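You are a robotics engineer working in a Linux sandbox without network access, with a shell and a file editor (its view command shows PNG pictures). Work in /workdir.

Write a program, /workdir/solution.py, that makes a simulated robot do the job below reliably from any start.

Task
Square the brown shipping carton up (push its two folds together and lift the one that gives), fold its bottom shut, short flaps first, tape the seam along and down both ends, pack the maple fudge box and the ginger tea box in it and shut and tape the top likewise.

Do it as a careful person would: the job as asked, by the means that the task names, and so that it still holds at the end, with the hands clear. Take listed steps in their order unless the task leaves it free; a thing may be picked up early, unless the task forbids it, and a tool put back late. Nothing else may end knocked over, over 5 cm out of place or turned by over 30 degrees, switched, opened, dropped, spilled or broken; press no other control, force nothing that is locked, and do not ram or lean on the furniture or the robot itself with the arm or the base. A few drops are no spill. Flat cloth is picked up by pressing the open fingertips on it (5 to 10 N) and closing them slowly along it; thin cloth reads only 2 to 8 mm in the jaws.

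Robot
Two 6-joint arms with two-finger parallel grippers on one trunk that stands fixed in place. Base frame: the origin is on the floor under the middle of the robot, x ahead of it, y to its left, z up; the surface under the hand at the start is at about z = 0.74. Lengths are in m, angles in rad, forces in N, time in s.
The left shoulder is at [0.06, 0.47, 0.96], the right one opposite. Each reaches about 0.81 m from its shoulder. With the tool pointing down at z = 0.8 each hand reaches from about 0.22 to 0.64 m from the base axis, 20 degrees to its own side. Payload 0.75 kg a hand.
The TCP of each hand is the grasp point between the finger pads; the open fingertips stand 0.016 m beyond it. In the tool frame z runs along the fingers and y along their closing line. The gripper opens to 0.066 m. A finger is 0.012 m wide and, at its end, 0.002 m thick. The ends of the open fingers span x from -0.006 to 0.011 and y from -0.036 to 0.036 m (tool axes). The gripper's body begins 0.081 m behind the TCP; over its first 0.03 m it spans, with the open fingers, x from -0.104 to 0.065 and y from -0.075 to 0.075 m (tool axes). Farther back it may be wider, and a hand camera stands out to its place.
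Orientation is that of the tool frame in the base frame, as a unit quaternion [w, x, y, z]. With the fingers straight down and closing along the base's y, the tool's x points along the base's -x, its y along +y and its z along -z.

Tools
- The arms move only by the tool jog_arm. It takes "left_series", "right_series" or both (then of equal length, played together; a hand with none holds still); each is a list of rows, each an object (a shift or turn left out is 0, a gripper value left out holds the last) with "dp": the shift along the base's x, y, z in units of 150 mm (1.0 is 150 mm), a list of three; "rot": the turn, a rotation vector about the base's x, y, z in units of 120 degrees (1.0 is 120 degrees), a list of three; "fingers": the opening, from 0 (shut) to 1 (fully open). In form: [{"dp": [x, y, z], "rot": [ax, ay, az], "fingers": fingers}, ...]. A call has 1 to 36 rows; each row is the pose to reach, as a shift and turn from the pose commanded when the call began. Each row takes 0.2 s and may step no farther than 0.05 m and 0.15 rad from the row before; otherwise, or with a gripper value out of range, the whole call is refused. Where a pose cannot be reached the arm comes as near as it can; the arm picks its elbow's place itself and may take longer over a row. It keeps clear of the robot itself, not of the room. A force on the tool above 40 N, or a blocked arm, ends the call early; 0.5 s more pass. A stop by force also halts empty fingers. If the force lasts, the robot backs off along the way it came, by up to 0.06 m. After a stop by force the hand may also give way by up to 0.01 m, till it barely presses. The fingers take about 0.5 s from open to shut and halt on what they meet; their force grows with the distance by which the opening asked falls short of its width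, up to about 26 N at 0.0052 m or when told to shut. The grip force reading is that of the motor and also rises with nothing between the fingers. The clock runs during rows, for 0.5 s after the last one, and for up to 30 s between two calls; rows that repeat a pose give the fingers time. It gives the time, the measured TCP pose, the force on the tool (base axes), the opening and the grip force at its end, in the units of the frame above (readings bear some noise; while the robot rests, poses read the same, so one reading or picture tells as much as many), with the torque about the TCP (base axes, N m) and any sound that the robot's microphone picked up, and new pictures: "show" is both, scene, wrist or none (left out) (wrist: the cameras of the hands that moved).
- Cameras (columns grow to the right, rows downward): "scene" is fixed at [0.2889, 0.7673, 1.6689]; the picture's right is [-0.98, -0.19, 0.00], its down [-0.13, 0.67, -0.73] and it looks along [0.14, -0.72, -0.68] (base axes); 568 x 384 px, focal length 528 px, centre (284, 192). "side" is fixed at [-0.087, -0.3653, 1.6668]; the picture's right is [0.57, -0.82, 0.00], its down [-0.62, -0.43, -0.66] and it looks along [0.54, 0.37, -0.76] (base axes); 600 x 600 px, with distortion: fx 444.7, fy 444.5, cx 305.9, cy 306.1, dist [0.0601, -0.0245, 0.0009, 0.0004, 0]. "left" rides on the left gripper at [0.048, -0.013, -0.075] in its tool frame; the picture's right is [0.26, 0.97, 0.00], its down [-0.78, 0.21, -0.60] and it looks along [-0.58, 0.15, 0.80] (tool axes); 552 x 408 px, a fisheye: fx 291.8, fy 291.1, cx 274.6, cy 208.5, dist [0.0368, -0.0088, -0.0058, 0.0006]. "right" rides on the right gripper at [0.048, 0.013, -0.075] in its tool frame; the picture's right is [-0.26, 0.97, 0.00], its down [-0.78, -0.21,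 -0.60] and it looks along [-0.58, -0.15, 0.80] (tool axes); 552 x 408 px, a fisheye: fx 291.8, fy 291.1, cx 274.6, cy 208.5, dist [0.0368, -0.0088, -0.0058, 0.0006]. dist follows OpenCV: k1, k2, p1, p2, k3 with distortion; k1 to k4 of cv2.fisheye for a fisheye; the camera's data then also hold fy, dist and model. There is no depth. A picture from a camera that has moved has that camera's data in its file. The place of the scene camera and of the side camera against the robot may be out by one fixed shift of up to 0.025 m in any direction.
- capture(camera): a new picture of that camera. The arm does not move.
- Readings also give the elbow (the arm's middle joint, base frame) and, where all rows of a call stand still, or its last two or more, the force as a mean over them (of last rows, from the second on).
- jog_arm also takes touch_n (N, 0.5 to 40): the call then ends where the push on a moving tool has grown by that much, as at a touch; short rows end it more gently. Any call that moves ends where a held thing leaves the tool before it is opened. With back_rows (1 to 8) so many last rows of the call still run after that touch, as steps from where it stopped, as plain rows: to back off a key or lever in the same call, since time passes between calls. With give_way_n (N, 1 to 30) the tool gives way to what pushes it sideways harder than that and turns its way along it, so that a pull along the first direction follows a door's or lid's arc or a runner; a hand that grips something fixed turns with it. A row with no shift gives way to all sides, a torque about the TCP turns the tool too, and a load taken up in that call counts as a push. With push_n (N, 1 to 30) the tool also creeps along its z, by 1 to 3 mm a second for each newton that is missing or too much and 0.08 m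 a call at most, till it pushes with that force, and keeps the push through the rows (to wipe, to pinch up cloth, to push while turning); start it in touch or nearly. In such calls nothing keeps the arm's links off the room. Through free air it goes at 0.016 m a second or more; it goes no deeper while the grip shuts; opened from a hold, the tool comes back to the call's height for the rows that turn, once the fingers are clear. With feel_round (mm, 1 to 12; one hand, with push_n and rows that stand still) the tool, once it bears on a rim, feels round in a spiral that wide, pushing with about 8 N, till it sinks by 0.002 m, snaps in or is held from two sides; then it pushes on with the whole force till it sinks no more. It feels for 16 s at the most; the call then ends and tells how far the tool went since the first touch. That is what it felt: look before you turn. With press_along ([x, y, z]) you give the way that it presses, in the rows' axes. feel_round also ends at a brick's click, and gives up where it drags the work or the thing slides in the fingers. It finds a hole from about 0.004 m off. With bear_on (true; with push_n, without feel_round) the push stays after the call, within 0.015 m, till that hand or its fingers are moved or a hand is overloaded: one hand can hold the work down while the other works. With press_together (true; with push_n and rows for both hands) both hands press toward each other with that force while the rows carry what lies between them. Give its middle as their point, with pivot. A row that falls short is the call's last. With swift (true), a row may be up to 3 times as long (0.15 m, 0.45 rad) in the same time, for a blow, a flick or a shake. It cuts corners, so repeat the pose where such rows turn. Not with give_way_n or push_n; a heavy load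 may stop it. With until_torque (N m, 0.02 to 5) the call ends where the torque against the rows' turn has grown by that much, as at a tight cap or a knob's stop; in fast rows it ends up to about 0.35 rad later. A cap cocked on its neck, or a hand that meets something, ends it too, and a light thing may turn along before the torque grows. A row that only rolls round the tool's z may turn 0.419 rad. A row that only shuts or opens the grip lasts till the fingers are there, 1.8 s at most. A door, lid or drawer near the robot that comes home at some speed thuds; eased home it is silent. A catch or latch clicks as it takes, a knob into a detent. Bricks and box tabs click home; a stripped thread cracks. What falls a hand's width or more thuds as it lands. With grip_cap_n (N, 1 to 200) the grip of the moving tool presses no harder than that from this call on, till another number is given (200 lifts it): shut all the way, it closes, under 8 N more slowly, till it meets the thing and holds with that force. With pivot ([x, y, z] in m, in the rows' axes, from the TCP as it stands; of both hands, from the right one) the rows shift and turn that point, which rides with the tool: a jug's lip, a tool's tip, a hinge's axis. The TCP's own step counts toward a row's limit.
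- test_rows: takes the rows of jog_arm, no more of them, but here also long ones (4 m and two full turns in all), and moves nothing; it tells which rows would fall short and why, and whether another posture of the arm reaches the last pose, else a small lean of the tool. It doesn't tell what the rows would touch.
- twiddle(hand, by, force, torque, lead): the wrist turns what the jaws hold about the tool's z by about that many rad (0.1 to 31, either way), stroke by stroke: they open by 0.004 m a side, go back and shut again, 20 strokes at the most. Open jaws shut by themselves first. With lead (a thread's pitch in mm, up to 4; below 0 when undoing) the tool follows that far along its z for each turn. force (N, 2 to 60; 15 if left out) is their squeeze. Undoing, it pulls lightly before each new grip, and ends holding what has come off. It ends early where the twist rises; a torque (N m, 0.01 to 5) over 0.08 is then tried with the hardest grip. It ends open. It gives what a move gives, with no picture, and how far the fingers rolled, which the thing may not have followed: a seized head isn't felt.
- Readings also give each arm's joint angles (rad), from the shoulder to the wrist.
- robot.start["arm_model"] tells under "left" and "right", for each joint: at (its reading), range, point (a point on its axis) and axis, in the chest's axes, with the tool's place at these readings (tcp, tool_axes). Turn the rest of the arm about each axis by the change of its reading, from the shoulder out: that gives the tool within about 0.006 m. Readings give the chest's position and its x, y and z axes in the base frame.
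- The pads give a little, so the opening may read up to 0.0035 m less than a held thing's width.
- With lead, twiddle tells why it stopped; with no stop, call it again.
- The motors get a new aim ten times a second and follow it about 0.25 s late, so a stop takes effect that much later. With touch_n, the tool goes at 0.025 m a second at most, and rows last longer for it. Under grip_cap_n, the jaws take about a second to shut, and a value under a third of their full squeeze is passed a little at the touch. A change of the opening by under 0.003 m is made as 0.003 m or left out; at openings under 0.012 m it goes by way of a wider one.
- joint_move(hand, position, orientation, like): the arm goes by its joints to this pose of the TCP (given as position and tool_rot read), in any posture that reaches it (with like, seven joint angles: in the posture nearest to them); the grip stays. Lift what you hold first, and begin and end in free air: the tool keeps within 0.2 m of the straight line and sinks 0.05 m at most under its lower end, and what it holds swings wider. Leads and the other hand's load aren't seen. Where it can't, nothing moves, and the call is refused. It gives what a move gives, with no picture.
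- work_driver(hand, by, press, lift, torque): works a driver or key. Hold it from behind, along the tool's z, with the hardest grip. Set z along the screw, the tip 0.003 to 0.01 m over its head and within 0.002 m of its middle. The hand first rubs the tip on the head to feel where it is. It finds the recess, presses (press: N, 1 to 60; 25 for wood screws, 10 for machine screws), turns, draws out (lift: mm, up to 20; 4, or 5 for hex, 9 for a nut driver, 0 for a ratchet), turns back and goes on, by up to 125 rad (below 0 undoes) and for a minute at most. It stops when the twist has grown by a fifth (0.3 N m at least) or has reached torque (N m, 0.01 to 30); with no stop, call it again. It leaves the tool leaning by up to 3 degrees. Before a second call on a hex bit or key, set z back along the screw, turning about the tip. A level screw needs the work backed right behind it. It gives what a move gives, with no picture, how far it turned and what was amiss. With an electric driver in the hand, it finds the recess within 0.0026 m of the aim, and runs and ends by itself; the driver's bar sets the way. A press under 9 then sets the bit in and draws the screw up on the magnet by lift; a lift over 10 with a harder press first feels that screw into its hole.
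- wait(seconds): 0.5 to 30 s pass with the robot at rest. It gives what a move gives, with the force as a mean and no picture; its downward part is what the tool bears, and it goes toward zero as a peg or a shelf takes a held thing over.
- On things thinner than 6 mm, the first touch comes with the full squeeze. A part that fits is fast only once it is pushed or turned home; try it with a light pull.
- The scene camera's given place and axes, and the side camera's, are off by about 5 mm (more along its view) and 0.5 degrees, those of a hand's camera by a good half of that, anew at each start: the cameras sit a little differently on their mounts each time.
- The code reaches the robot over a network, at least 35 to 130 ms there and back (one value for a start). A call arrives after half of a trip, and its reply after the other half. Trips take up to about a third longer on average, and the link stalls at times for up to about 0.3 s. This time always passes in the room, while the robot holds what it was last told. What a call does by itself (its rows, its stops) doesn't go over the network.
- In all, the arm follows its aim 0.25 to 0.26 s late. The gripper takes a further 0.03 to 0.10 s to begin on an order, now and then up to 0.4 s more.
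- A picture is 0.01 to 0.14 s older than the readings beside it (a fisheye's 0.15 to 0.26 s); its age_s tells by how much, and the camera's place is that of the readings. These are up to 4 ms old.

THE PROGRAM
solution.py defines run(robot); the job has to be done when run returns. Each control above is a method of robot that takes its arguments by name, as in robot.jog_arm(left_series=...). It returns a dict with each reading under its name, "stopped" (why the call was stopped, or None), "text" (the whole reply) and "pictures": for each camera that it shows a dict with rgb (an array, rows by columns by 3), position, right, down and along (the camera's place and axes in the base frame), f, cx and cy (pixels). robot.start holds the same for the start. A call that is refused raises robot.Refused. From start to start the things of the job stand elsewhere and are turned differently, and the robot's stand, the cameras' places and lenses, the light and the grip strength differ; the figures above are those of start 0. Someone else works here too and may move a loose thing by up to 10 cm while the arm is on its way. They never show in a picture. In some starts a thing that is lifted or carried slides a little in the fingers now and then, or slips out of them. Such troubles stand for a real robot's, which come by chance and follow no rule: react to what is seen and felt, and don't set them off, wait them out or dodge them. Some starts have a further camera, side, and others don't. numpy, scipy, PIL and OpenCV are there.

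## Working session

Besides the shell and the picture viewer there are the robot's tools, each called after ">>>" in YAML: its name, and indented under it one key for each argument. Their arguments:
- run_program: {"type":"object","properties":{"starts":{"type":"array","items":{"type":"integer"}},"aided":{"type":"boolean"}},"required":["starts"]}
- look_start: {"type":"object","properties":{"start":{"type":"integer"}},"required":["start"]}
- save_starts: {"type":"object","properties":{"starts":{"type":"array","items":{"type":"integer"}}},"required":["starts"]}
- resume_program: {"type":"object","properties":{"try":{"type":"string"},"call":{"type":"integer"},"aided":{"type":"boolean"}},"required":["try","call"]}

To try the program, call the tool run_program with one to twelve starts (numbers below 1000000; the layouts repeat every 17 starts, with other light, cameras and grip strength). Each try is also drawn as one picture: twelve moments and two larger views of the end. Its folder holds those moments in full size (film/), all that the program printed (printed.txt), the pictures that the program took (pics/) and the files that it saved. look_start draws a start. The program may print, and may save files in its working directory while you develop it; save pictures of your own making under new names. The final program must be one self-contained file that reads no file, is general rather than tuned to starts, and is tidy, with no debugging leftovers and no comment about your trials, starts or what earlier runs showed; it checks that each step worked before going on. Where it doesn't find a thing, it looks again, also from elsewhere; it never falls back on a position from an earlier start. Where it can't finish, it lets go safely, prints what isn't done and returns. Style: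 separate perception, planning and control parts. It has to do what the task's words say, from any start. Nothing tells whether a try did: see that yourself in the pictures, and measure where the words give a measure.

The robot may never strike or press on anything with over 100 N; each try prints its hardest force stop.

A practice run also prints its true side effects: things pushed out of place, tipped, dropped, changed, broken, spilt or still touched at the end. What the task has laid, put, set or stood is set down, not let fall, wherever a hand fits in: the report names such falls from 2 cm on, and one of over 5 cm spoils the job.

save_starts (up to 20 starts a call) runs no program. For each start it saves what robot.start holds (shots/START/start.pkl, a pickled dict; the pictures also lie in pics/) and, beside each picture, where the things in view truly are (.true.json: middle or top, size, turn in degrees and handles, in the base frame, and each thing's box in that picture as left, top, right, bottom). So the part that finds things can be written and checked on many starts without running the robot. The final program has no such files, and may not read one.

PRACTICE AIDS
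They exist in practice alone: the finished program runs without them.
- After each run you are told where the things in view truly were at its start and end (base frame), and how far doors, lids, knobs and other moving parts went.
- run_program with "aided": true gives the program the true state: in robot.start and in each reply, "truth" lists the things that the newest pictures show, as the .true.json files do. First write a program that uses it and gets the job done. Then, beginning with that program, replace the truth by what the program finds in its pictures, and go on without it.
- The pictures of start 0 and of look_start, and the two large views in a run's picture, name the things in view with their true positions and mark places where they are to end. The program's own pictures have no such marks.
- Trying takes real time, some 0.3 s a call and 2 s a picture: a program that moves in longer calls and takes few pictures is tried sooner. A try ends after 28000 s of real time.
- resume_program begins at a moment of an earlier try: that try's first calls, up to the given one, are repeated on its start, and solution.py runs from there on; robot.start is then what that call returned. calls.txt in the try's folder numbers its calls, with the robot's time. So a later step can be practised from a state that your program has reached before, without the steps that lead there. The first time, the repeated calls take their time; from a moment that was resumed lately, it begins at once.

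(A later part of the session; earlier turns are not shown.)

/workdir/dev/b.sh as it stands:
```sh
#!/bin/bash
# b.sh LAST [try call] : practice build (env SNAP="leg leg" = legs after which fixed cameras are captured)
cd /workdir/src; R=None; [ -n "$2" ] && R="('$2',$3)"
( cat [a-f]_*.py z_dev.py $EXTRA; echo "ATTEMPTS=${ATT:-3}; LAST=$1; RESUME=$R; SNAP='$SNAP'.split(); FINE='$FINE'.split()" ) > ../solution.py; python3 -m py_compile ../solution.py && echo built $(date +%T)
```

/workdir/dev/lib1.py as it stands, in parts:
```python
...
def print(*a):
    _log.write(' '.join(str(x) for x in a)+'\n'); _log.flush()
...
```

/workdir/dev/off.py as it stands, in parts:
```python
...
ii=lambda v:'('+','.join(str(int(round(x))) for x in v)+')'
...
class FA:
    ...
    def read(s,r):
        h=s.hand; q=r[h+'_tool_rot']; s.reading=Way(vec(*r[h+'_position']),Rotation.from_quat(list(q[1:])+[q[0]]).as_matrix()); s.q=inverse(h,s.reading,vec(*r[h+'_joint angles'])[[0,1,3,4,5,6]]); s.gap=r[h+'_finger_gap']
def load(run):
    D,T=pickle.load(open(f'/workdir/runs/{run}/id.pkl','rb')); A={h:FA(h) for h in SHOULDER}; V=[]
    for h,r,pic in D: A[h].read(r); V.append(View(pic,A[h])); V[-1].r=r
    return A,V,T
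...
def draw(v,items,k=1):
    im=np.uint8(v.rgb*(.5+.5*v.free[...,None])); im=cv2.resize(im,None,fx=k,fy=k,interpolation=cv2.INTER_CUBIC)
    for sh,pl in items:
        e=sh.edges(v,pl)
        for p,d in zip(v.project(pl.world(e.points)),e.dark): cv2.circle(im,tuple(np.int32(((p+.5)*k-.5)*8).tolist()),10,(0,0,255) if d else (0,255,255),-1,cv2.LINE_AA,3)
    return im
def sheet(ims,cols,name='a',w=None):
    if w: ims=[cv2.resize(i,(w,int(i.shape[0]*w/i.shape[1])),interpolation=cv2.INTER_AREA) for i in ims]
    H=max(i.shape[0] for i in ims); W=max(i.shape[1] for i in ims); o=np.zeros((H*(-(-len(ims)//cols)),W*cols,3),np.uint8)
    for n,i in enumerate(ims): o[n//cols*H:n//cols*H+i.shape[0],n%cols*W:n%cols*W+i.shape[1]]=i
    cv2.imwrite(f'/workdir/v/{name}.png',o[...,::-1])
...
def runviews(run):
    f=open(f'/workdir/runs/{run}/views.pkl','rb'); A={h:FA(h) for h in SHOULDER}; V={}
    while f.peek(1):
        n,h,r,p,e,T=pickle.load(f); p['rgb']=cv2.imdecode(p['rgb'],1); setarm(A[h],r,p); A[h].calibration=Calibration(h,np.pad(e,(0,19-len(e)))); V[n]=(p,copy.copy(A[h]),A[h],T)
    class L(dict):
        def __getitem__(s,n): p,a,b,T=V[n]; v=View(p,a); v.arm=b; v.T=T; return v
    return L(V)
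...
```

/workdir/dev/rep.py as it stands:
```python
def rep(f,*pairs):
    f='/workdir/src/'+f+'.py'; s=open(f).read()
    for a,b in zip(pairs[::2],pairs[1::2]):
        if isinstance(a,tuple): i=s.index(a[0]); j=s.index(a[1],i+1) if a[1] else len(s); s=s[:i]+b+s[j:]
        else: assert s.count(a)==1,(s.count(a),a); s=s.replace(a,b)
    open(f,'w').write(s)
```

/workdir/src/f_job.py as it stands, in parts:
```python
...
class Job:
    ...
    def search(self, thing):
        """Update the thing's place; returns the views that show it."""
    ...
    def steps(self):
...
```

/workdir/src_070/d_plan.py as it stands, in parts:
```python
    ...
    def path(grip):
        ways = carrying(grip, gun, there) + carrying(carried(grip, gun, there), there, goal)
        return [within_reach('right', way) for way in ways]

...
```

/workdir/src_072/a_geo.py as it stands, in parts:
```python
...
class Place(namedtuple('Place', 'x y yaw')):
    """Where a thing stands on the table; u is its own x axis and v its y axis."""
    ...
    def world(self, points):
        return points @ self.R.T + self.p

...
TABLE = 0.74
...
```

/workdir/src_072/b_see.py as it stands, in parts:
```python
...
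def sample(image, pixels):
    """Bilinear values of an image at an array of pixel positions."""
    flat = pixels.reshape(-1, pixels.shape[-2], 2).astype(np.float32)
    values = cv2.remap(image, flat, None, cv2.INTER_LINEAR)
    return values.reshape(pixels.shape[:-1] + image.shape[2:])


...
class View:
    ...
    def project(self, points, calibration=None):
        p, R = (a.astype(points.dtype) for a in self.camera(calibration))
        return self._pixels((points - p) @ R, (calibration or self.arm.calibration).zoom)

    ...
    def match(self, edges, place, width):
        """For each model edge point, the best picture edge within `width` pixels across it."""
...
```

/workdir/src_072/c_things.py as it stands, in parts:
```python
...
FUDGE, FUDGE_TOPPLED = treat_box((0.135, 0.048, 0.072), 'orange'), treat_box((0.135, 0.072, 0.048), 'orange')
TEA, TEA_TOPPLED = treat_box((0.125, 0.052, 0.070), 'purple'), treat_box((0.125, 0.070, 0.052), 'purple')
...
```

```bash
cd /workdir; sed -n 1,245p src/b_see.py; grep -n -E "FUDGE|TEA|^TRAY" -A2 src/c_things.py | head -30
```

```text
# =====================================================================================
# Perception: pictures, edge models and their fitting
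# =====================================================================================

Block = namedtuple('Block', 'centre half R', defaults=(np.eye(3),))
Edges = namedtuple('Edges', 'points tangents dark part')
Matches = namedtuple('Matches', 'points pixels normals weights')
Sighting = namedtuple('Sighting', 'score place shape')

STAND = Block(vec(-0.1, 0, 0.81), vec(0.305, 0.75, 0.02))
FINGER_RIM = np.array([(0.0202, 0.0235, -0.0385), (0.0090, 0.0002, 0.0160),
                       (-0.0012, 0.0000, 0.0160), (-0.0260, 0.0064, -0.0600)])
TIP = FINGER_RIM[1:3].mean(0)
KNUCKLE = np.array([(x, y, z) for x, z in ((0.018, -0.04), (0.025, -0.049), (0.025, -0.075)) for y in (0.005, 0.028)])
COLOURS = {  # hue range (degrees), least saturation, greatest saturation, least value
    'green': (75, 175, 0.12, 1.0, 0.1), 'purple': (245, 320, 0.15, 1.0, 0.1),
    'orange': (10, 65, 0.08, 1.0, 0.3), 'red': (-25, 11, 0.25, 1.0, 0.25),
    'brown': (10, 48, 0.15, 0.8, 0.08), 'white': (0, 360, 0.0, 0.27, 0.2)}


def sample(image, pixels):
    """Bilinear values of an image at an array of pixel positions."""
    flat = pixels.reshape(-1, pixels.shape[-2], 2).astype(np.float32)
    values = cv2.remap(image, flat, None, cv2.INTER_LINEAR)
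    return values.reshape(pixels.shape[:-1] + image.shape[2:])


def blur(image, sigma):
    return cv2.GaussianBlur(image, (0, 0), sigma)


def hidden(points, eye, blocks):
    """Which points have one of the blocks between them and the eye."""
    covered = np.zeros(len(points), bool)
    for block in blocks:
        start, ray = (points - block.centre) @ block.R, (eye - points) @ block.R + 1e-9
        a, b = (-block.half - start) / ray, (block.half - start) / ray
        covered |= np.minimum(a, b).max(1).clip(0.01) < np.maximum(a, b).min(1).clip(None, 1)
    return covered


class Calibration:
    """How one arm and its camera differ from what the robot reports of them."""

    SPREAD = np.r_[0.015, 0.005, 0.005, 0.04, 0.025, 0.045, np.repeat([0.002, 0.005, 0.003, 0.004], 3), 0.003]

    def __init__(self, hand, values=0 * SPREAD):
        self.hand, self.values = hand, values
        self.joints, self.camera_shift, camera_turn, shift, turn, zoom = np.split(values, [6, 9, 12, 15, 18])
        self.camera_turn, self.turn, self.zoom = rot(camera_turn), rot(turn), 1 + float(zoom[0])
        self.shift = shift + SHOULDER[hand] - self.turn @ SHOULDER[hand]

    def pose(self, q):
        """The tool's true pose at these joint readings."""
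        p, R = forward(self.hand, q + self.joints)[:2]
        return Way(self.shift + self.turn @ p, self.turn @ R)

    def on_arm(self, way):
        """A true pose as seen from the arm's slightly misplaced foot."""
        return way._replace(p=(way.p - self.shift) @ self.turn, R=self.turn.T @ way.R)


class View:
    """One picture of a hand camera; it follows later corrections of its arm's calibration."""

    def __init__(self, picture, arm):
        self.arm, self.q, self.gap = arm, arm.q, arm.gap
        p, R = arm.reading[:2]
        axes = Rotation.from_matrix(np.c_[picture['right'], picture['down'], picture['along']])
        self.mount = R.T @ (picture['position'] - p), R.T @ axes.as_matrix()
        self.focal = np.float32([picture['f'], picture.get('fy', picture['f'])])
        self.middle = np.float32([picture['cx'], picture['cy']])
        self.lens = np.float32([*picture['dist'][::-1], 1])
        self.rgb = blur(np.float32(picture['rgb']), 0.8)
        self.tone = np.log(self.rgb + 25) * np.float32([0.85, 0.5, 0.2])
        self.hsv = cv2.cvtColor(self.rgb / 255, cv2.COLOR_RGB2HSV)
        self.free = self._beside_fingers()
        gx, gy = (cv2.Sobel(self.tone, -1, *order, scale=1 / 8) for order in ((1, 0), (0, 1)))
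        xx, yy, xy = (gx * gx).sum(2), (gy * gy).sum(2), (gx * gy).sum(2)
        self.grain = np.dstack([yy - xx, -2 * xy]) * (self.free / (xx + yy + 0.025 ** 2))[..., None]

    def _pixels(self, local, zoom):
        radius = np.hypot(local[..., 0], local[..., 1]) + 1e-9
        angle = np.minimum(np.arctan2(radius, local[..., 2]), 1.5)
        scale = zoom * angle * np.polyval(self.lens, angle * angle) / radius
        return local[..., :2] * scale[..., None] * self.focal + self.middle

    def project_held(self, points, calibration=None):
        """The pixels of points given in the tool's axes."""
        c = calibration or self.arm.calibration
        return self._pixels((points - self.mount[0] - c.camera_shift) @ c.camera_turn @ self.mount[1], c.zoom)

    def project_finger(self, points, side, calibration=None):
        return self.project_held((points + Y * self.gap / 2) * (1, side, 1), calibration)

    def _beside_fingers(self):
        free = np.pad(np.ones(np.subtract(self.rgb.shape[:2], 2), np.float32), 1)
        for side in (-1, 1):
            for corners in (FINGER_RIM, np.r_[KNUCKLE, FINGER_RIM[[0, 3]]]):
                hull = cv2.convexHull(np.int32(self.project_finger(corners, side)))
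                cv2.fillConvexPoly(free, hull, 0)
                cv2.polylines(free, [hull], True, 0, 20)
        return cv2.erode(free, np.ones((5, 5)))

    def fingertip(self, side):
        """The pixel of a fingertip's middle, from the dark finger's outline; fingers open."""
        a, b, c, d = FINGER_RIM
        rim = np.r_[np.linspace(b + 0.3 * (a - b), b, 12), np.linspace(b, c, 12)[1:-1],
                    np.linspace(c, c + 0.25 * (d - c), 12)]
        pixels = self.project_finger(rim, side)
        outward = np.gradient(pixels, axis=0)[:, ::-1] * (-side, side)
        outward /= norm(outward, axis=1, keepdims=True)
        grey, shift = self.rgb.sum(2), np.zeros(2)
        for step in (1.0, 0.1):
            shifts = shift + step * np.mgrid[-25:26, -25:26].reshape(2, -1).T
            line = pixels + shifts[:, None]
            contrast = sample(grey, line + 1.5 * outward) - sample(grey, line - 1.5 * outward)
            shift = shifts[contrast.sum(1).argmax()]
        return self.project_finger(TIP, side) + shift

    def camera(self, calibration=None):
        c = calibration or self.arm.calibration
        p, R = c.pose(self.q)[:2]
        return p + R @ (self.mount[0] + c.camera_shift), R @ c.camera_turn @ self.mount[1]

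    def project(self, points, calibration=None):
        p, R = (a.astype(points.dtype) for a in self.camera(calibration))
        return self._pixels((points - p) @ R, (calibration or self.arm.calibration).zoom)

    def project_edges(self, points, tangents):
        pixels = self.project(points)
        along = self.project(points + 0.002 * tangents) - pixels
        return pixels, along / (np.hypot(along[..., :1], along[..., 1:]) + 1e-9)

    def coloured(self, name):
        low, high, dull, vivid, dim = COLOURS[name]
        hue, saturation, value = cv2.split(self.hsv)
        return self.free * (((hue - low) % 360 <= high - low) & (saturation >= dull)
                            & (saturation <= vivid) & (value >= dim))

    def match(self, edges, place, width):
        """For each model edge point, the best picture edge within `width` pixels across it."""
        pixels, along = self.project_edges(place.world(edges.points), edges.tangents @ place.R.T)
        normals = along[:, ::-1] * (-1, 1)
        offsets = np.arange(-width, width + 0.1, 0.25)[:, None]
        line = pixels + offsets[..., None] * normals

        def tone(across):
            return sum(sample(self.tone, line + across * normals + k * along) for k in (-2, 0, 2)) / 3

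        step = norm(tone(0.8) - tone(-0.8), axis=2)
        ridge = np.minimum(tone(-2.5).sum(2), tone(2.5).sum(2)) - tone(0).sum(2)
        strength = np.where(edges.dark, 2 * ridge, step).clip(0)
        peak = np.pad((strength[1:-1] >= strength[:-2]) & (strength[1:-1] > strength[2:]), ((1, 1), (0, 0)))
        quality = peak * strength ** 2 / (strength ** 2 + 0.06 ** 2) * (sample(self.free, line) > 0.99)
        best = (quality * (1 - 0.5 * (offsets / width) ** 2)).argmax(0), np.arange(len(pixels))
        return Matches(edges.points, line[best], normals, quality[best])

    def misfit(self, matches, place, calibration=None):
        pixels = self.project(place.world(matches.points), calibration)
        return ((pixels - matches.pixels) * matches.normals).sum(1)


class Shape:
    """A thing in its own axes: solid blocks, marks (start, end, dark) and spots of its colour."""

    def __init__(self, colour, spots, blocks, marks=(), form=None):
        self.colour, self.spots, self.blocks, self.marks = colour, np.array(spots, float), blocks, marks
        self.form = form

    def _segments(self, eye):
        for part, (centre, half, R) in enumerate(self.blocks):
            seen_from = (eye - centre) @ R
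            for i, j, k in ((0, 1, 2), (1, 2, 0), (2, 0, 1)):
                for sj, sk in ((1, 1), (1, -1), (-1, 1), (-1, -1)):
                    faces = int(sj * seen_from[j] > half[j]) + int(sk * seen_from[k] > half[k])
                    middle = centre + sj * half[j] * R[:, j] + sk * half[k] * R[:, k]
                    if faces == 1 or faces == 2 and min(half[j], half[k]) > 0.008:
                        yield middle - half[i] * R[:, i], middle + half[i] * R[:, i], False, part
        for start, end, dark in self.marks:
            yield vec(*start), vec(*end), dark, -1

    def edges(self, view, place, eye=None):
        """Points on the edges that show when the thing stands at `place`."""
        eye = view.camera()[0] if eye is None else eye
        rows = []
        for start, end, dark, part in self._segments(place.local(eye)):
            count = int(norm(end - start) / 0.009)
            rows += [(start + (end - start) * (i + 0.5) / count, end - start, dark, part) for i in range(count)]
        points, tangents, dark, part = map(np.array, zip(*rows))
        shown = ~hidden(points, place.local(eye), self.blocks) & ~hidden(place.world(points), eye, [STAND])
        shown[0] |= not shown.any()
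        tangents = tangents / norm(tangents, axis=1, keepdims=True)
        return Edges(points[shown], tangents[shown], dark[shown], part[shown])


def robust(misfit, weights, scale):
    """Residuals whose squares sum to a weighted Cauchy loss."""
    return np.sign(misfit) * scale * np.sqrt(weights * np.log1p((misfit / scale) ** 2))


def support(view, edges, place):
    """For each edge point, how well the picture bears it out (0..1), and whether it is in sight."""
    matches = view.match(edges, place, 3)
    shown = sample(view.free, view.project(place.world(edges.points)))
    return matches.weights * np.exp(-(view.misfit(matches, place) / 2) ** 2), shown


def agreement(view, shape, place):
    """The share (0..1) of the model's edges that the picture bears out."""
    borne, shown = support(view, shape.edges(view, place), place)
    return borne.sum() / max(shown.sum(), 0.6 * len(shown), 8)


def refine(views, shape, place):
    for width in (5, 3, 2):
        found = [view.match(shape.edges(view, place), place, width) for view in views]

        def residuals(x):
            return np.concatenate([robust(view.misfit(m, Place(*x)), m.weights, width / 3)
                                   for view, m in zip(views, found)] + [(x - place) * (50, 50, 0.2)])

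        place = Place(*least_squares(residuals, place, x_scale=(0.002, 0.002, 1), max_nfev=8).x)
    return place


def candidates(view, shape, guess, span, turn):
    """The few places within span (m) and turn (degrees) of the guess that best suit the picture."""
    random = np.random.default_rng(0)
    edges = shape.edges(view, guess, guess.at(0, 0, 3) if turn > 50 else None)
    chosen = random.permutation(len(edges.points))[:90]
    colour, texture = view.coloured(shape.colour), blur(view.grain, 10)

    def turned(points, places):
        c, s = np.cos(rad(places[:, 2:])), np.sin(rad(places[:, 2:]))
        x, y, z = points.T
        return np.float32(np.stack([c * x - s * y, s * x + c * y, z + 0 * c], -1))

    def placed(points, places):
        return turned(points, places) + np.float32(places * (1, 1, 0) + TABLE * Z)[:, None]

    def tint(places):
        pixels = view.project(placed(shape.spots, places))
34:TRAY = Shape('green', grid((-0.092, 0.092), np.linspace(-0.12, 0.12, 5), 0.004)
35-             + grid((-0.04, 0.04), (-0.12, 0.12), 0.004), [Block(vec(0, 0, 0.0055), vec(0.105, 0.135, 0.0055))])
36:FUDGE, FUDGE_TOPPLED = treat_box((0.135, 0.048, 0.072), 'orange'), treat_box((0.135, 0.072, 0.048), 'orange')
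37:TEA, TEA_TOPPLED = treat_box((0.125, 0.052, 0.070), 'purple'), treat_box((0.125, 0.070, 0.052), 'purple')
38-
39-
```

```bash
cd /workdir; sed -n 245,280p src/b_see.py; sed -n 1,33p src/c_things.py; cat dev/off.py; cd runs; grep -h "approach" 069*/log.txt 070*/log.txt 074*/log.txt 067*/log.txt | awk '{gsub(/[(),]/," "); m=($3<0?-$3:$3)+($4<0?-$4:$4); a=$6>$7?$6:$7; if(m>10||a<23) print}' | wc -l
```

```text
        pixels = view.project(placed(shape.spots, places))
        return sample(colour, pixels).mean(1) / sample(view.free, pixels).mean(1).clip(0.6)

    def outline(places, grain):
        pixels, along = view.project_edges(placed(edges.points[chosen], places),
                                           turned(edges.tangents[chosen], places))
        g, c, s = sample(grain, pixels), along[..., 0], along[..., 1]
        return ((g[..., 0] * (c * c - s * s) + g[..., 1] * 2 * c * s).mean(1)
                / sample(view.free, pixels).mean(1).clip(0.7))

    cell = vec(0.008, 0.008, deg(0.008 / norm(edges.points[:, :2], axis=1).mean()))
    extent = vec(span, span, turn)
    places = guess + random.uniform(-1, 1, (int(np.prod(2 * extent / cell).clip(2000, 60000)), 3)) * extent
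    for sigma in (4.0, 2.5, 1.5):
        grain = blur(view.grain, sigma) - texture
        scores = np.concatenate([tint(part) * outline(part, grain)
                                 for part in np.array_split(places, len(places) // 2000 + 1)])
        ranked, kept = places[np.argsort(-scores)[:3000]], []
        while len(ranked) and len(kept) < 6 * sigma - 5:
            kept.append(ranked[0])
            ranked = ranked[norm((ranked - ranked[0]) / cell, axis=1) > 1.2]
        places = np.repeat(kept, 200, 0) + random.normal(size=(200 * len(kept), 3)) * cell * sigma / 8
    return [Place(*place) for place in kept], tint(np.array(kept))


def fit(views, shape, place):
    place = refine(views, shape, place)
    return Sighting(np.mean([agreement(view, shape, place) for view in views]), place, shape)


def best(sightings):
    return max(sightings, key=lambda sighting: sighting.score)


def locate(views, shape, guess, span, turn):
    """The best place for the shape near a guess, and how well the pictures agree with it."""


# ---- The things of the job, each in its own axes with z from the table up ----

# The carton's state: the angle between its walls and, once it stands, its middle's height and its flaps' angles.
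Form = namedtuple('Form', 'wall height flaps', defaults=(None, (0, 0, 0, 0)))


def grid(xs, ys, z):
    return [(x, y, z) for x in xs for y in ys]


def flat_carton():
    """The folded carton about its middle, x from its left fold to its right one."""
    def top(x, y):
        return x - 0.185, y, min(0.0122, 0.007 + 0.035 * x)

    marks = [(top(0.15, a), top(0.15, b), True) for a, b in ((-0.118, -0.055), (-0.042, 0.042), (0.055, 0.118))]
    for side in (-1, 1):
        for start, end, crease, fold in ((0.008, 0.144, 0.047, 0.002), (0.156, 0.362, 0.0505, 0.368)):
            marks += [(top(start, side * crease), top(end, side * crease), True),
                      (top(start, side * (crease + 0.0762)), top(end, side * (crease + 0.0762)), False),
                      (top(fold, side * 0.055), top(fold, side * 0.12), False)]
    return Shape('brown', grid((-0.15, -0.08, 0, 0.08, 0.15), (-0.09, 0, 0.09), 0.01), [], marks, Form(2))


def treat_box(size, colour):
    half = vec(*size) / 2
    spots = grid(np.linspace(-0.8, 0.8, 4) * half[0], (0.009 - half[1], half[1] - 0.009), size[2] + 0.004)
    return Shape(colour, spots, [Block(vec(0, 0, half[2] + 0.004), half)])


FLAT = flat_carton()
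import pickle,time,sys,json,glob
for f in('a_geo','b_see','c_things','d_plan','e_ctl','f_job'): exec(compile(open(f'/workdir/src/{f}.py').read(),f,'exec'))
np.set_printoptions(precision=3,suppress=True,linewidth=200)
ii=lambda v:'('+','.join(str(int(round(x))) for x in v)+')'
mm=lambda v:ii(1000*np.asarray(v))
class FA:
    def __init__(s,h): s.hand=h; s.calibration=Calibration(h)
    def read(s,r):
        h=s.hand; q=r[h+'_tool_rot']; s.reading=Way(vec(*r[h+'_position']),Rotation.from_quat(list(q[1:])+[q[0]]).as_matrix()); s.q=inverse(h,s.reading,vec(*r[h+'_joint angles'])[[0,1,3,4,5,6]]); s.gap=r[h+'_finger_gap']
def load(run):
    D,T=pickle.load(open(f'/workdir/runs/{run}/id.pkl','rb')); A={h:FA(h) for h in SHOULDER}; V=[]
    for h,r,pic in D: A[h].read(r); V.append(View(pic,A[h])); V[-1].r=r
    return A,V,T
def tplace(t): return Place(*t['centre'][:2],t['yaw'])
def tflat(T):
    a=vec(*T['left wall']['centre']); b=vec(*T['back wall']['pivot']); u=unit((b-a)*(1,1,0)); o=(a+.11*u+b-.185*u)/2; return Place(*o[:2],azimuth(u))
def err(a,b,per=360): return '(%.0f,%.0f,%.1f)'%(1e3*(a.x-b.x),1e3*(a.y-b.y),wrap(a.yaw-b.yaw,per))
def draw(v,items,k=1):
    im=np.uint8(v.rgb*(.5+.5*v.free[...,None])); im=cv2.resize(im,None,fx=k,fy=k,interpolation=cv2.INTER_CUBIC)
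    for sh,pl in items:
        e=sh.edges(v,pl)
        for p,d in zip(v.project(pl.world(e.points)),e.dark): cv2.circle(im,tuple(np.int32(((p+.5)*k-.5)*8).tolist()),10,(0,0,255) if d else (0,255,255),-1,cv2.LINE_AA,3)
    return im
def sheet(ims,cols,name='a',w=None):
    if w: ims=[cv2.resize(i,(w,int(i.shape[0]*w/i.shape[1])),interpolation=cv2.INTER_AREA) for i in ims]
    H=max(i.shape[0] for i in ims); W=max(i.shape[1] for i in ims); o=np.zeros((H*(-(-len(ims)//cols)),W*cols,3),np.uint8)
    for n,i in enumerate(ims): o[n//cols*H:n//cols*H+i.shape[0],n%cols*W:n%cols*W+i.shape[1]]=i
    cv2.imwrite(f'/workdir/v/{name}.png',o[...,::-1])
def startviews(n,A):
    r=pickle.load(open(f'/workdir/shots/{n}/start.pkl','rb')); o=[]
    for h in A: A[h].read(r); o.append(View(r['pictures'][h],A[h]))
    return o
def loadcal(n):
    A,V,T=load(f'054_start{n}')
    for h,e in pickle.load(open(f'cal{n}.pkl','rb')).items(): A[h].calibration=Calibration(h,np.pad(e,(0,19-len(e))))
    return A,V+startviews(n,A),T
def ortho(v,pl,z,xr,yr,res=.0005):
    x,y=np.meshgrid(np.arange(*xr,res),np.arange(yr[1],yr[0],-res)); im=np.uint8(sample(v.rgb,v.project(pl.world(np.stack([x,y,z+0*x],-1)))))
    g=(abs(wrap(x,.02))<res/2)|(abs(wrap(y,.02))<res/2); im[g]=im[g]*.6+(0,100,100); im[(abs(x)<res/2)|(abs(y)<res/2)]=(0,0,255); return im
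def runviews(run):
    f=open(f'/workdir/runs/{run}/views.pkl','rb'); A={h:FA(h) for h in SHOULDER}; V={}
    while f.peek(1):
        n,h,r,p,e,T=pickle.load(f); p['rgb']=cv2.imdecode(p['rgb'],1); setarm(A[h],r,p); A[h].calibration=Calibration(h,np.pad(e,(0,19-len(e)))); V[n]=(p,copy.copy(A[h]),A[h],T)
    class L(dict):
        def __getitem__(s,n): p,a,b,T=V[n]; v=View(p,a); v.arm=b; v.T=T; return v
    return L(V)
import copy

def setarm(a,r,p):
    if isinstance(r,tuple): a.reading,a.q,a.gap=Way(*r[0]),r[1],r[2]; return
    m=startviews(0,{a.hand:FA(a.hand)})[0].mount; R=Rotation.from_matrix(np.c_[p['right'],p['down'],p['along']]).as_matrix()@m[1].T; a.reading=Way(p['position']-R@m[0],R); a.q=inverse(a.hand,a.reading); a.gap=.066
def wallpic(v,pl,end,top,res=.0005):
    y,z=np.meshgrid(np.arange(-.09,.09,res),np.arange(top+.01,max(top-.12,-.01),-res)); im=np.uint8((1.5*sample(v.rgb,v.project(pl.world(np.stack([0*y+end*.114,y,z],-1))))).clip(0,255))
    g=(abs(wrap(z-top,.01))<res/2)&(abs(y)>.06); im[g]=(0,255,255); return im
13
```

```bash
cd /workdir; sed -n 280,292p src/b_see.py; cd dev; cat > q1.py <<'EOF'
exec(open('off.py').read())
ims=[]
for run,calls in(('074_start9',[(318,FUDGE,(.523,.433,98.2)),(403,FUDGE,(.387,.103,176.8)),(367,FUDGE,(.427,.295,188))]),('074_start2',[(349,FUDGE,(.337,.337,-90.4)),(407,FUDGE_TOPPLED,(.215,.232,-90))]),('074_start6',[(402,TEA_TOPPLED,(.455,.27,7.3))])):
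    V=runviews(run)
    for n,sh,pl in calls: ims.append(draw(V[n],[(sh,Place(*pl))]))
sheet(ims,3,w=460)
EOF
python3 q1.py; cd ../runs; grep "approach" 069*/log.txt 070*/log.txt 074*/log.txt 067*/log.txt | awk '{f=$1; $1=""; gsub(/[(),]/," "); m=($3<0?-$3:$3)+($4<0?-$4:$4); a=$6>$7?$6:$7; if(m>10||a<23) print f,$0}' | while read f a n r; do echo $f $n $r $(grep -A1 "approach $n " ${f%:} | tail -1 | cut -c1-90); done
```

```text
    """The best place for the shape near a guess, and how well the pictures agree with it."""
    sightings = []
    for view in views:
        for place, tint in zip(*candidates(view, shape, guess, span, turn)):
            seen = fit(views, shape, place)
            sightings.append(seen._replace(score=seen.score * min(1.0, tint / 0.7)))
    return best(sightings)


def calibrate(arms, views, sightings):
    """Fit both arms' calibrations, and return the places of the things used.

    The views show the open fingertips; sightings are {shape: [(view, place), ...]} of things at rest."""
069_start15/log.txt: 263 1 0 0.7 22 264 press l(-2,-2,3)g31.7 C(430,-70,866) az-3 w87 b(90,90,90,90) t(0,0,6,-5) Fl28
070_start18/log.txt: 105 1 0 0.0 14 20 see w2 111 brown 0.03 (437,-158) -95.0 s0.73
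070_start18/log.txt: 132 0 0 0.1 17 21 see w2 138 brown 0.03 (431,-178) -84.6 s0.71
070_start19/log.txt: 89 0 -1 -0.4 21 see w2 94 brown 0.03 (525,-265) -91.0 s0.75
070_start19/log.txt: 511 -7 -4 -0.1 62 512 push l(-3,-1,-2)g65.8 C(430,-172,792) az174 w87 b(90,90,90,90) t(90,90,90,90)
070_start20/log.txt: 91 0 1 0.6 11 22 see w2 97 brown 0.03 (314,-250) -90.3 s0.64
070_start22/log.txt: 225 2 0 0.2 21 see w90 230 brown 0.03 (425,-66) -4.5 s0.56
070_start30/log.txt: 321 0 0 -0.1 14 see 340 red 0.16 (553,-309) -159.5 s0.51 ['over', ('(566,-314,789)', -160.0, 90)]
070_start30/log.txt: 377 0 1 -1.2 13 see 396 red 0.16 (551,-314) -163.6 s0.51 ['over', ('(564,-321,789)', -163.0, 90)]
074_start9/log.txt: 213 1 -1 0.0 20 see w90 218 brown 0.03 (431,-65) -3.8 s0.63
067_start0/log.txt: 274 2 0 0.6 21 see w90 279 brown 0.03 (426,-69) -3.6 s0.59
067_start0/log.txt: 569 -7 -4 -1.2 61 see w90 574 brown 0.03 (438,-74) -4.5 s0.57
067_start1/log.txt: 100 1 0 0.2 15 22 see w2 106 brown 0.03 (442,-168) -95.2 s0.78
```

View /workdir/v/a.png

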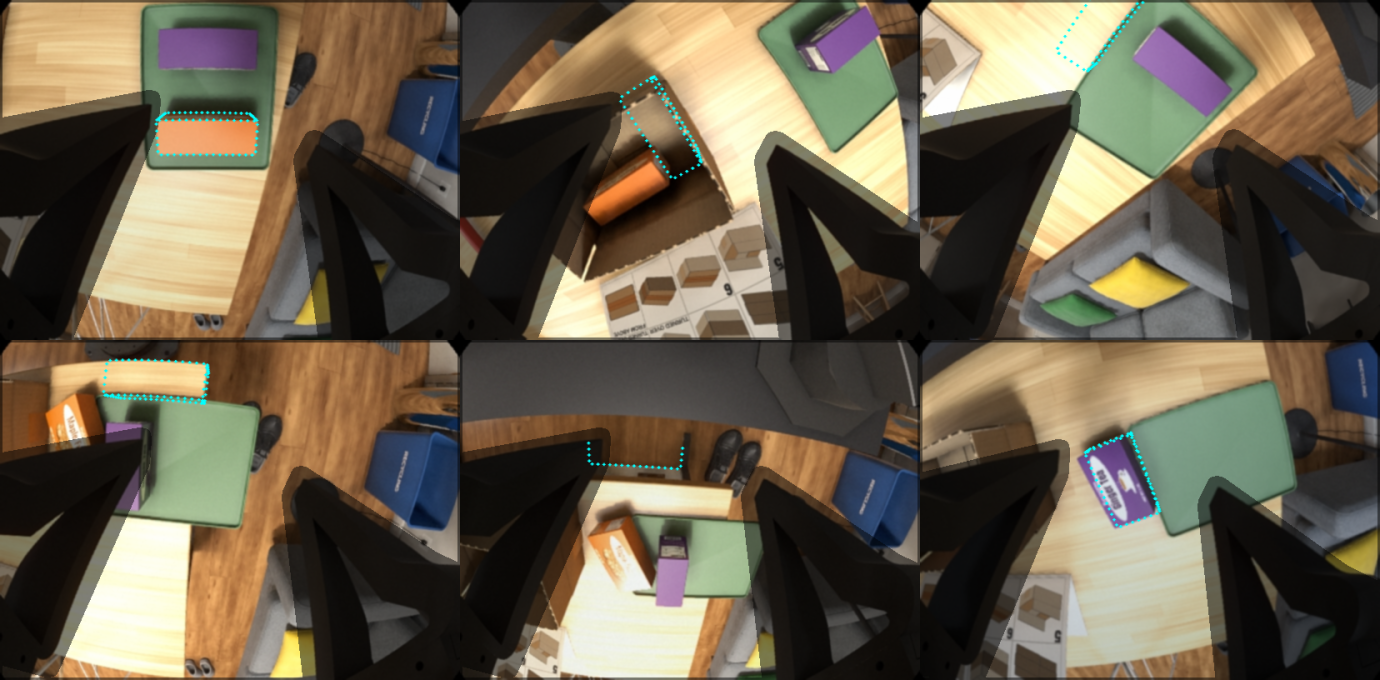

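```bash
cd /workdir/dev; cat > q2.py <<'EOF'
exec(open('off.py').read())
import os
D=[]
for d in sorted(glob.glob('/workdir/runs/06[79]_*')+glob.glob('/workdir/runs/070_*')+glob.glob('/workdir/runs/074_*')):
    run=os.path.basename(d); V=runviews(run); out=[]
    for l in open(d+'/log.txt'):
        m=re.match(r"  see  (\d+) orange \S+ \((\d+),(-?\d+)\) (\S+) s(\S+) \[\('\((\d+),(-?\d+)",l)
        if not m: continue
        n,x,y,yaw,s,tx,ty=map(float,m.groups())
        if np.hypot(x-tx,y-ty)>15: continue
        v=V[int(n)]; pl=Place(x/1e3,y/1e3,yaw); c=np.median(sample(v.hsv,v.project(pl.world(FUDGE.spots))),0)
        out.append((y,c,int(n),pl))
    if out:
        y,c,n,pl=out[0]; v=V[n]; px=v.project(np.array([(x,y,TABLE) for x in(.62,.66,.7) for y in(.2,.3,.4)])); t=np.median(sample(v.hsv,px)[sample(v.free,px)>.9],0)
        print(run[:3],run[9:],'tray',*[ii(o[1]*(1,100,100)) for o in out if o[0]>200][:2],'in',*[ii(o[1]*(1,100,100)) for o in out if o[0]<200][:1],'table',ii(t*(1,100,100)))
EOF
python3 q2.py
```

```text
067 0 tray (58,21,100) (56,24,100) in (25,77,73) table (136,0,100)
067 1 tray (29,55,90) (29,50,87) in (24,85,61) table (62,16,91)
067 10 tray (39,31,85) (38,32,92) in (26,66,62) table (84,5,86)
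067 12 tray (24,66,97) (28,55,100) in (24,76,69) table (52,16,100)
067 13 tray (31,38,100) (26,47,97) in (21,88,51) table (61,9,99)
067 2 tray (28,53,97) (28,48,95) in (25,77,70) table (57,16,97)
067 6 tray (25,58,87) (25,50,92) in (23,69,67) table (66,11,86)
067 9 tray (25,54,97) (27,53,100) in (23,74,74) table (47,24,95)
069 11 tray (34,53,100) (39,41,100) in (28,73,74) table (60,11,100)
069 14 tray (25,65,100) (25,58,100) in (23,84,64) table (60,12,100)
069 15 tray (42,38,100) (60,21,100) in (35,59,83) table (156,0,100)
069 16 tray (39,34,100) (37,32,98) in (25,76,73) table (185,0,100)
069 3 tray (43,41,100) (38,40,100) in (26,71,84) table (60,3,100)
069 4 tray (33,37,100) (27,45,97) in (22,73,71) table (60,8,100)
069 5 tray (26,64,97) (26,56,99) in (23,86,64) table (51,21,95)
069 7 tray (31,42,100) (31,40,93) in (24,78,66) table (71,0,100)
069 8 tray (28,45,93) (27,49,89) in (22,83,57) table (48,23,93)
070 18 tray (51,25,100) (53,22,100) in (29,67,71) table (240,0,100)
070 19 tray (28,56,89) (28,51,93) in (23,83,61) table (53,18,90)
070 20 tray (34,38,87) (37,28,84) in (26,56,85) table (28,6,86)
070 21 tray (25,50,100) (23,55,91) in (22,76,67) table (51,20,100)
070 22 tray (25,63,92) (25,55,96) in (23,79,65) table (53,15,94)
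070 23 tray (31,58,100) (25,55,99) in (23,79,71) table (60,9,100)
070 24 tray (30,45,99) (33,40,100) in (26,75,70) table (70,5,100)
070 25 tray (52,32,100) (50,35,100) in (30,77,71) table (62,7,100)
070 26 tray (27,51,100) (25,55,97) in (23,74,71) table (56,20,100)
070 27 tray (45,25,87) (44,26,97) in (27,64,74) table (134,5,90)
074 10 tray (38,32,93) (37,33,99) in table (82,7,93)
074 13 tray (27,42,100) (27,46,100) in (22,84,59) table (55,14,100)
074 2 tray (29,53,94) (30,46,100) in table (57,16,94)
074 4 tray (37,34,100) (29,43,100) in (22,76,72) table (60,4,100)
074 6 tray (25,59,94) (25,50,90) in (24,70,80) table (67,11,92)
074 9 tray (24,54,92) (25,55,95) in table (47,24,90)
```

```bash
cd /workdir/dev; cat > q3.py <<'EOF'
import pickle,glob,os,re,numpy as np
for d in sorted(glob.glob('/workdir/runs/06[3-9]_*')+glob.glob('/workdir/runs/07[034]_*')):
    if not os.path.exists(d+'/views.pkl'): continue
    log=open(d+'/log.txt').read(); steps={int(a):int(b) for a,b in re.findall(r'STEP (\d+) .* call (\d+)',log)}
    if 0 not in steps: continue
    f=open(d+'/views.pkl','rb'); first={}; out={}
    m=re.search(r'\n    (\d+) (press|lower) ',log); c0=int(m.group(1)) if m else 0
    m=re.search(r'\n    (\d+) touch ',log); t0=int(m.group(1)) if m else 0
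    m=re.search(r'\n    (\d+) grasp r',log); g0=int(m.group(1)) if m else 0
    while f.peek(1):
        try: n,h,r,p,e,T=pickle.load(f)
        except: break
        for k,lim,lo in(('left wall',c0,0),('treat tray',t0,0),('red tape gun',g0,0),('maple fudge box',t0,0),('ginger tea box',t0,0),('maple fudge box',steps.get(8,0)+12,steps.get(3,0)+9),('ginger tea box',steps.get(9,0)+4,steps.get(3,0)+9),('carton leaflet',9999,0)):
            if k in T and lo<=n<lim:
                c=np.array(T[k]['centre']); dd=np.linalg.norm(c-first.setdefault((k,lo),c))
                if dd>.015: out.setdefault(k,(n,round(dd,3)))
    if out: print(os.path.basename(d),out)
EOF
python3 q3.py
```

```text
063_start0 {'treat tray': (71, np.float64(0.254)), 'maple fudge box': (71, np.float64(0.254)), 'ginger tea box': (71, np.float64(0.254))}
063_start1 {'treat tray': (71, np.float64(0.267)), 'maple fudge box': (71, np.float64(0.27)), 'ginger tea box': (71, np.float64(0.265))}
063_start10 {'treat tray': (71, np.float64(0.282)), 'maple fudge box': (71, np.float64(0.279)), 'ginger tea box': (71, np.float64(0.285))}
063_start12 {'treat tray': (71, np.float64(0.224)), 'maple fudge box': (71, np.float64(0.223)), 'ginger tea box': (71, np.float64(0.225))}
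063_start13 {'treat tray': (70, np.float64(0.199)), 'maple fudge box': (70, np.float64(0.199)), 'ginger tea box': (70, np.float64(0.199))}
063_start3 {'treat tray': (71, np.float64(0.256)), 'maple fudge box': (71, np.float64(0.258)), 'ginger tea box': (71, np.float64(0.253))}
063_start6 {'treat tray': (71, np.float64(0.248)), 'maple fudge box': (71, np.float64(0.25)), 'ginger tea box': (71, np.float64(0.247))}
065_start0 {'treat tray': (74, np.float64(0.252)), 'maple fudge box': (74, np.float64(0.253)), 'ginger tea box': (74, np.float64(0.253))}
065_start1 {'treat tray': (74, np.float64(0.267)), 'maple fudge box': (74, np.float64(0.267)), 'ginger tea box': (74, np.float64(0.266))}
065_start10 {'treat tray': (74, np.float64(0.284)), 'maple fudge box': (74, np.float64(0.282)), 'ginger tea box': (74, np.float64(0.286))}
065_start3 {'treat tray': (74, np.float64(0.255)), 'maple fudge box': (74, np.float64(0.255)), 'ginger tea box': (74, np.float64(0.255))}
065_start5 {'treat tray': (74, np.float64(0.245)), 'maple fudge box': (74, np.float64(0.246)), 'ginger tea box': (74, np.float64(0.244))}
065_start6 {'treat tray': (74, np.float64(0.252)), 'maple fudge box': (74, np.float64(0.252)), 'ginger tea box': (74, np.float64(0.252))}
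066_start0 {'treat tray': (74, np.float64(0.253)), 'maple fudge box': (74, np.float64(0.253)), 'ginger tea box': (74, np.float64(0.253))}
066_start12 {'treat tray': (73, np.float64(0.224)), 'maple fudge box': (73, np.float64(0.225)), 'ginger tea box': (73, np.float64(0.225))}
066_start13 {'treat tray': (73, np.float64(0.195)), 'maple fudge box': (73, np.float64(0.196)), 'ginger tea box': (73, np.float64(0.195))}
066_start2 {'treat tray': (74, np.float64(0.279)), 'maple fudge box': (74, np.float64(0.279)), 'ginger tea box': (74, np.float64(0.279))}
066_start3 {'treat tray': (74, np.float64(0.254)), 'maple fudge box': (74, np.float64(0.255)), 'ginger tea box': (74, np.float64(0.254)), 'carton leaflet': (303, np.float64(0.045))}
066_start6 {'treat tray': (74, np.float64(0.253)), 'maple fudge box': (74, np.float64(0.254)), 'ginger tea box': (74, np.float64(0.254))}
066_start8 {'treat tray': (75, np.float64(0.215)), 'maple fudge box': (75, np.float64(0.214)), 'ginger tea box': (75, np.float64(0.215))}
066_start9 {'treat tray': (74, np.float64(0.217)), 'maple fudge box': (74, np.float64(0.215)), 'ginger tea box': (74, np.float64(0.217))}
067_start0 {'treat tray': (74, np.float64(0.253)), 'maple fudge box': (74, np.float64(0.253)), 'ginger tea box': (74, np.float64(0.254))}
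067_start1 {'treat tray': (74, np.float64(0.268)), 'maple fudge box': (74, np.float64(0.267)), 'ginger tea box': (74, np.float64(0.267))}
067_start10 {'treat tray': (74, np.float64(0.284)), 'maple fudge box': (74, np.float64(0.282)), 'ginger tea box': (74, np.float64(0.287))}
067_start12 {'treat tray': (73, np.float64(0.224)), 'maple fudge box': (73, np.float64(0.225)), 'ginger tea box': (73, np.float64(0.225))}
067_start13 {'ginger tea box': (65, np.float64(0.057)), 'treat tray': (73, np.float64(0.194)), 'maple fudge box': (73, np.float64(0.195))}
067_start2 {'treat tray': (74, np.float64(0.28)), 'maple fudge box': (74, np.float64(0.28)), 'ginger tea box': (74, np.float64(0.28))}
067_start6 {'treat tray': (74, np.float64(0.252)), 'maple fudge box': (74, np.float64(0.253)), 'ginger tea box': (74, np.float64(0.253))}
067_start9 {'treat tray': (74, np.float64(0.216)), 'maple fudge box': (74, np.float64(0.215)), 'ginger tea box': (74, np.float64(0.217))}
068_start1 {'treat tray': (73, np.float64(0.269)), 'maple fudge box': (73, np.float64(0.269)), 'ginger tea box': (73, np.float64(0.268)), 'carton leaflet': (316, np.float64(0.016))}
068_start11 {'treat tray': (75, np.float64(0.244)), 'maple fudge box': (75, np.float64(0.244)), 'ginger tea box': (75, np.float64(0.243)), 'carton leaflet': (272, np.float64(0.044))}
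068_start14 {'treat tray': (80, np.float64(0.204)), 'maple fudge box': (80, np.float64(0.204)), 'ginger tea box': (80, np.float64(0.205)), 'carton leaflet': (279, np.float64(0.048))}
068_start15 {'treat tray': (73, np.float64(0.159)), 'maple fudge box': (73, np.float64(0.158)), 'ginger tea box': (73, np.float64(0.161)), 'carton leaflet': (373, np.float64(0.056))}
068_start5 {'treat tray': (74, np.float64(0.243)), 'maple fudge box': (74, np.float64(0.244)), 'ginger tea box': (74, np.float64(0.242))}
068_start7 {'treat tray': (74, np.float64(0.236)), 'maple fudge box': (74, np.float64(0.235)), 'ginger tea box': (74, np.float64(0.238)), 'carton leaflet': (267, np.float64(0.025))}
069_start11 {'treat tray': (75, np.float64(0.245)), 'maple fudge box': (75, np.float64(0.244)), 'ginger tea box': (75, np.float64(0.244))}
069_start14 {'treat tray': (80, np.float64(0.204)), 'maple fudge box': (80, np.float64(0.205)), 'ginger tea box': (80, np.float64(0.204))}
069_start15 {'treat tray': (73, np.float64(0.159)), 'maple fudge box': (73, np.float64(0.16)), 'ginger tea box': (73, np.float64(0.159))}
069_start16 {'treat tray': (76, np.float64(0.178)), 'maple fudge box': (76, np.float64(0.179)), 'ginger tea box': (76, np.float64(0.178))}
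069_start3 {'treat tray': (74, np.float64(0.255)), 'maple fudge box': (74, np.float64(0.256)), 'ginger tea box': (74, np.float64(0.255))}
069_start4 {'treat tray': (73, np.float64(0.178)), 'maple fudge box': (73, np.float64(0.175)), 'ginger tea box': (73, np.float64(0.179))}
069_start5 {'treat tray': (74, np.float64(0.242)), 'maple fudge box': (74, np.float64(0.243)), 'ginger tea box': (74, np.float64(0.241)), 'carton leaflet': (483, np.float64(0.025))}
069_start7 {'treat tray': (74, np.float64(0.236)), 'maple fudge box': (74, np.float64(0.235)), 'ginger tea box': (74, np.float64(0.238))}
069_start8 {'treat tray': (75, np.float64(0.212)), 'maple fudge box': (75, np.float64(0.213)), 'ginger tea box': (75, np.float64(0.213))}
073_start10 {'carton leaflet': (360, np.float64(0.034))}
```

```bash
cd /workdir/dev; PYTHONPATH=. python3 -c "
from rep import rep
rep('b_see',\"'orange': (10, 65, 0.08,\",\"'orange': (10, 63, 0.15,\")"
cp -r ../src ../src_075; ATT=5 ./b.sh 13
```

```text
built 09:01:56
```

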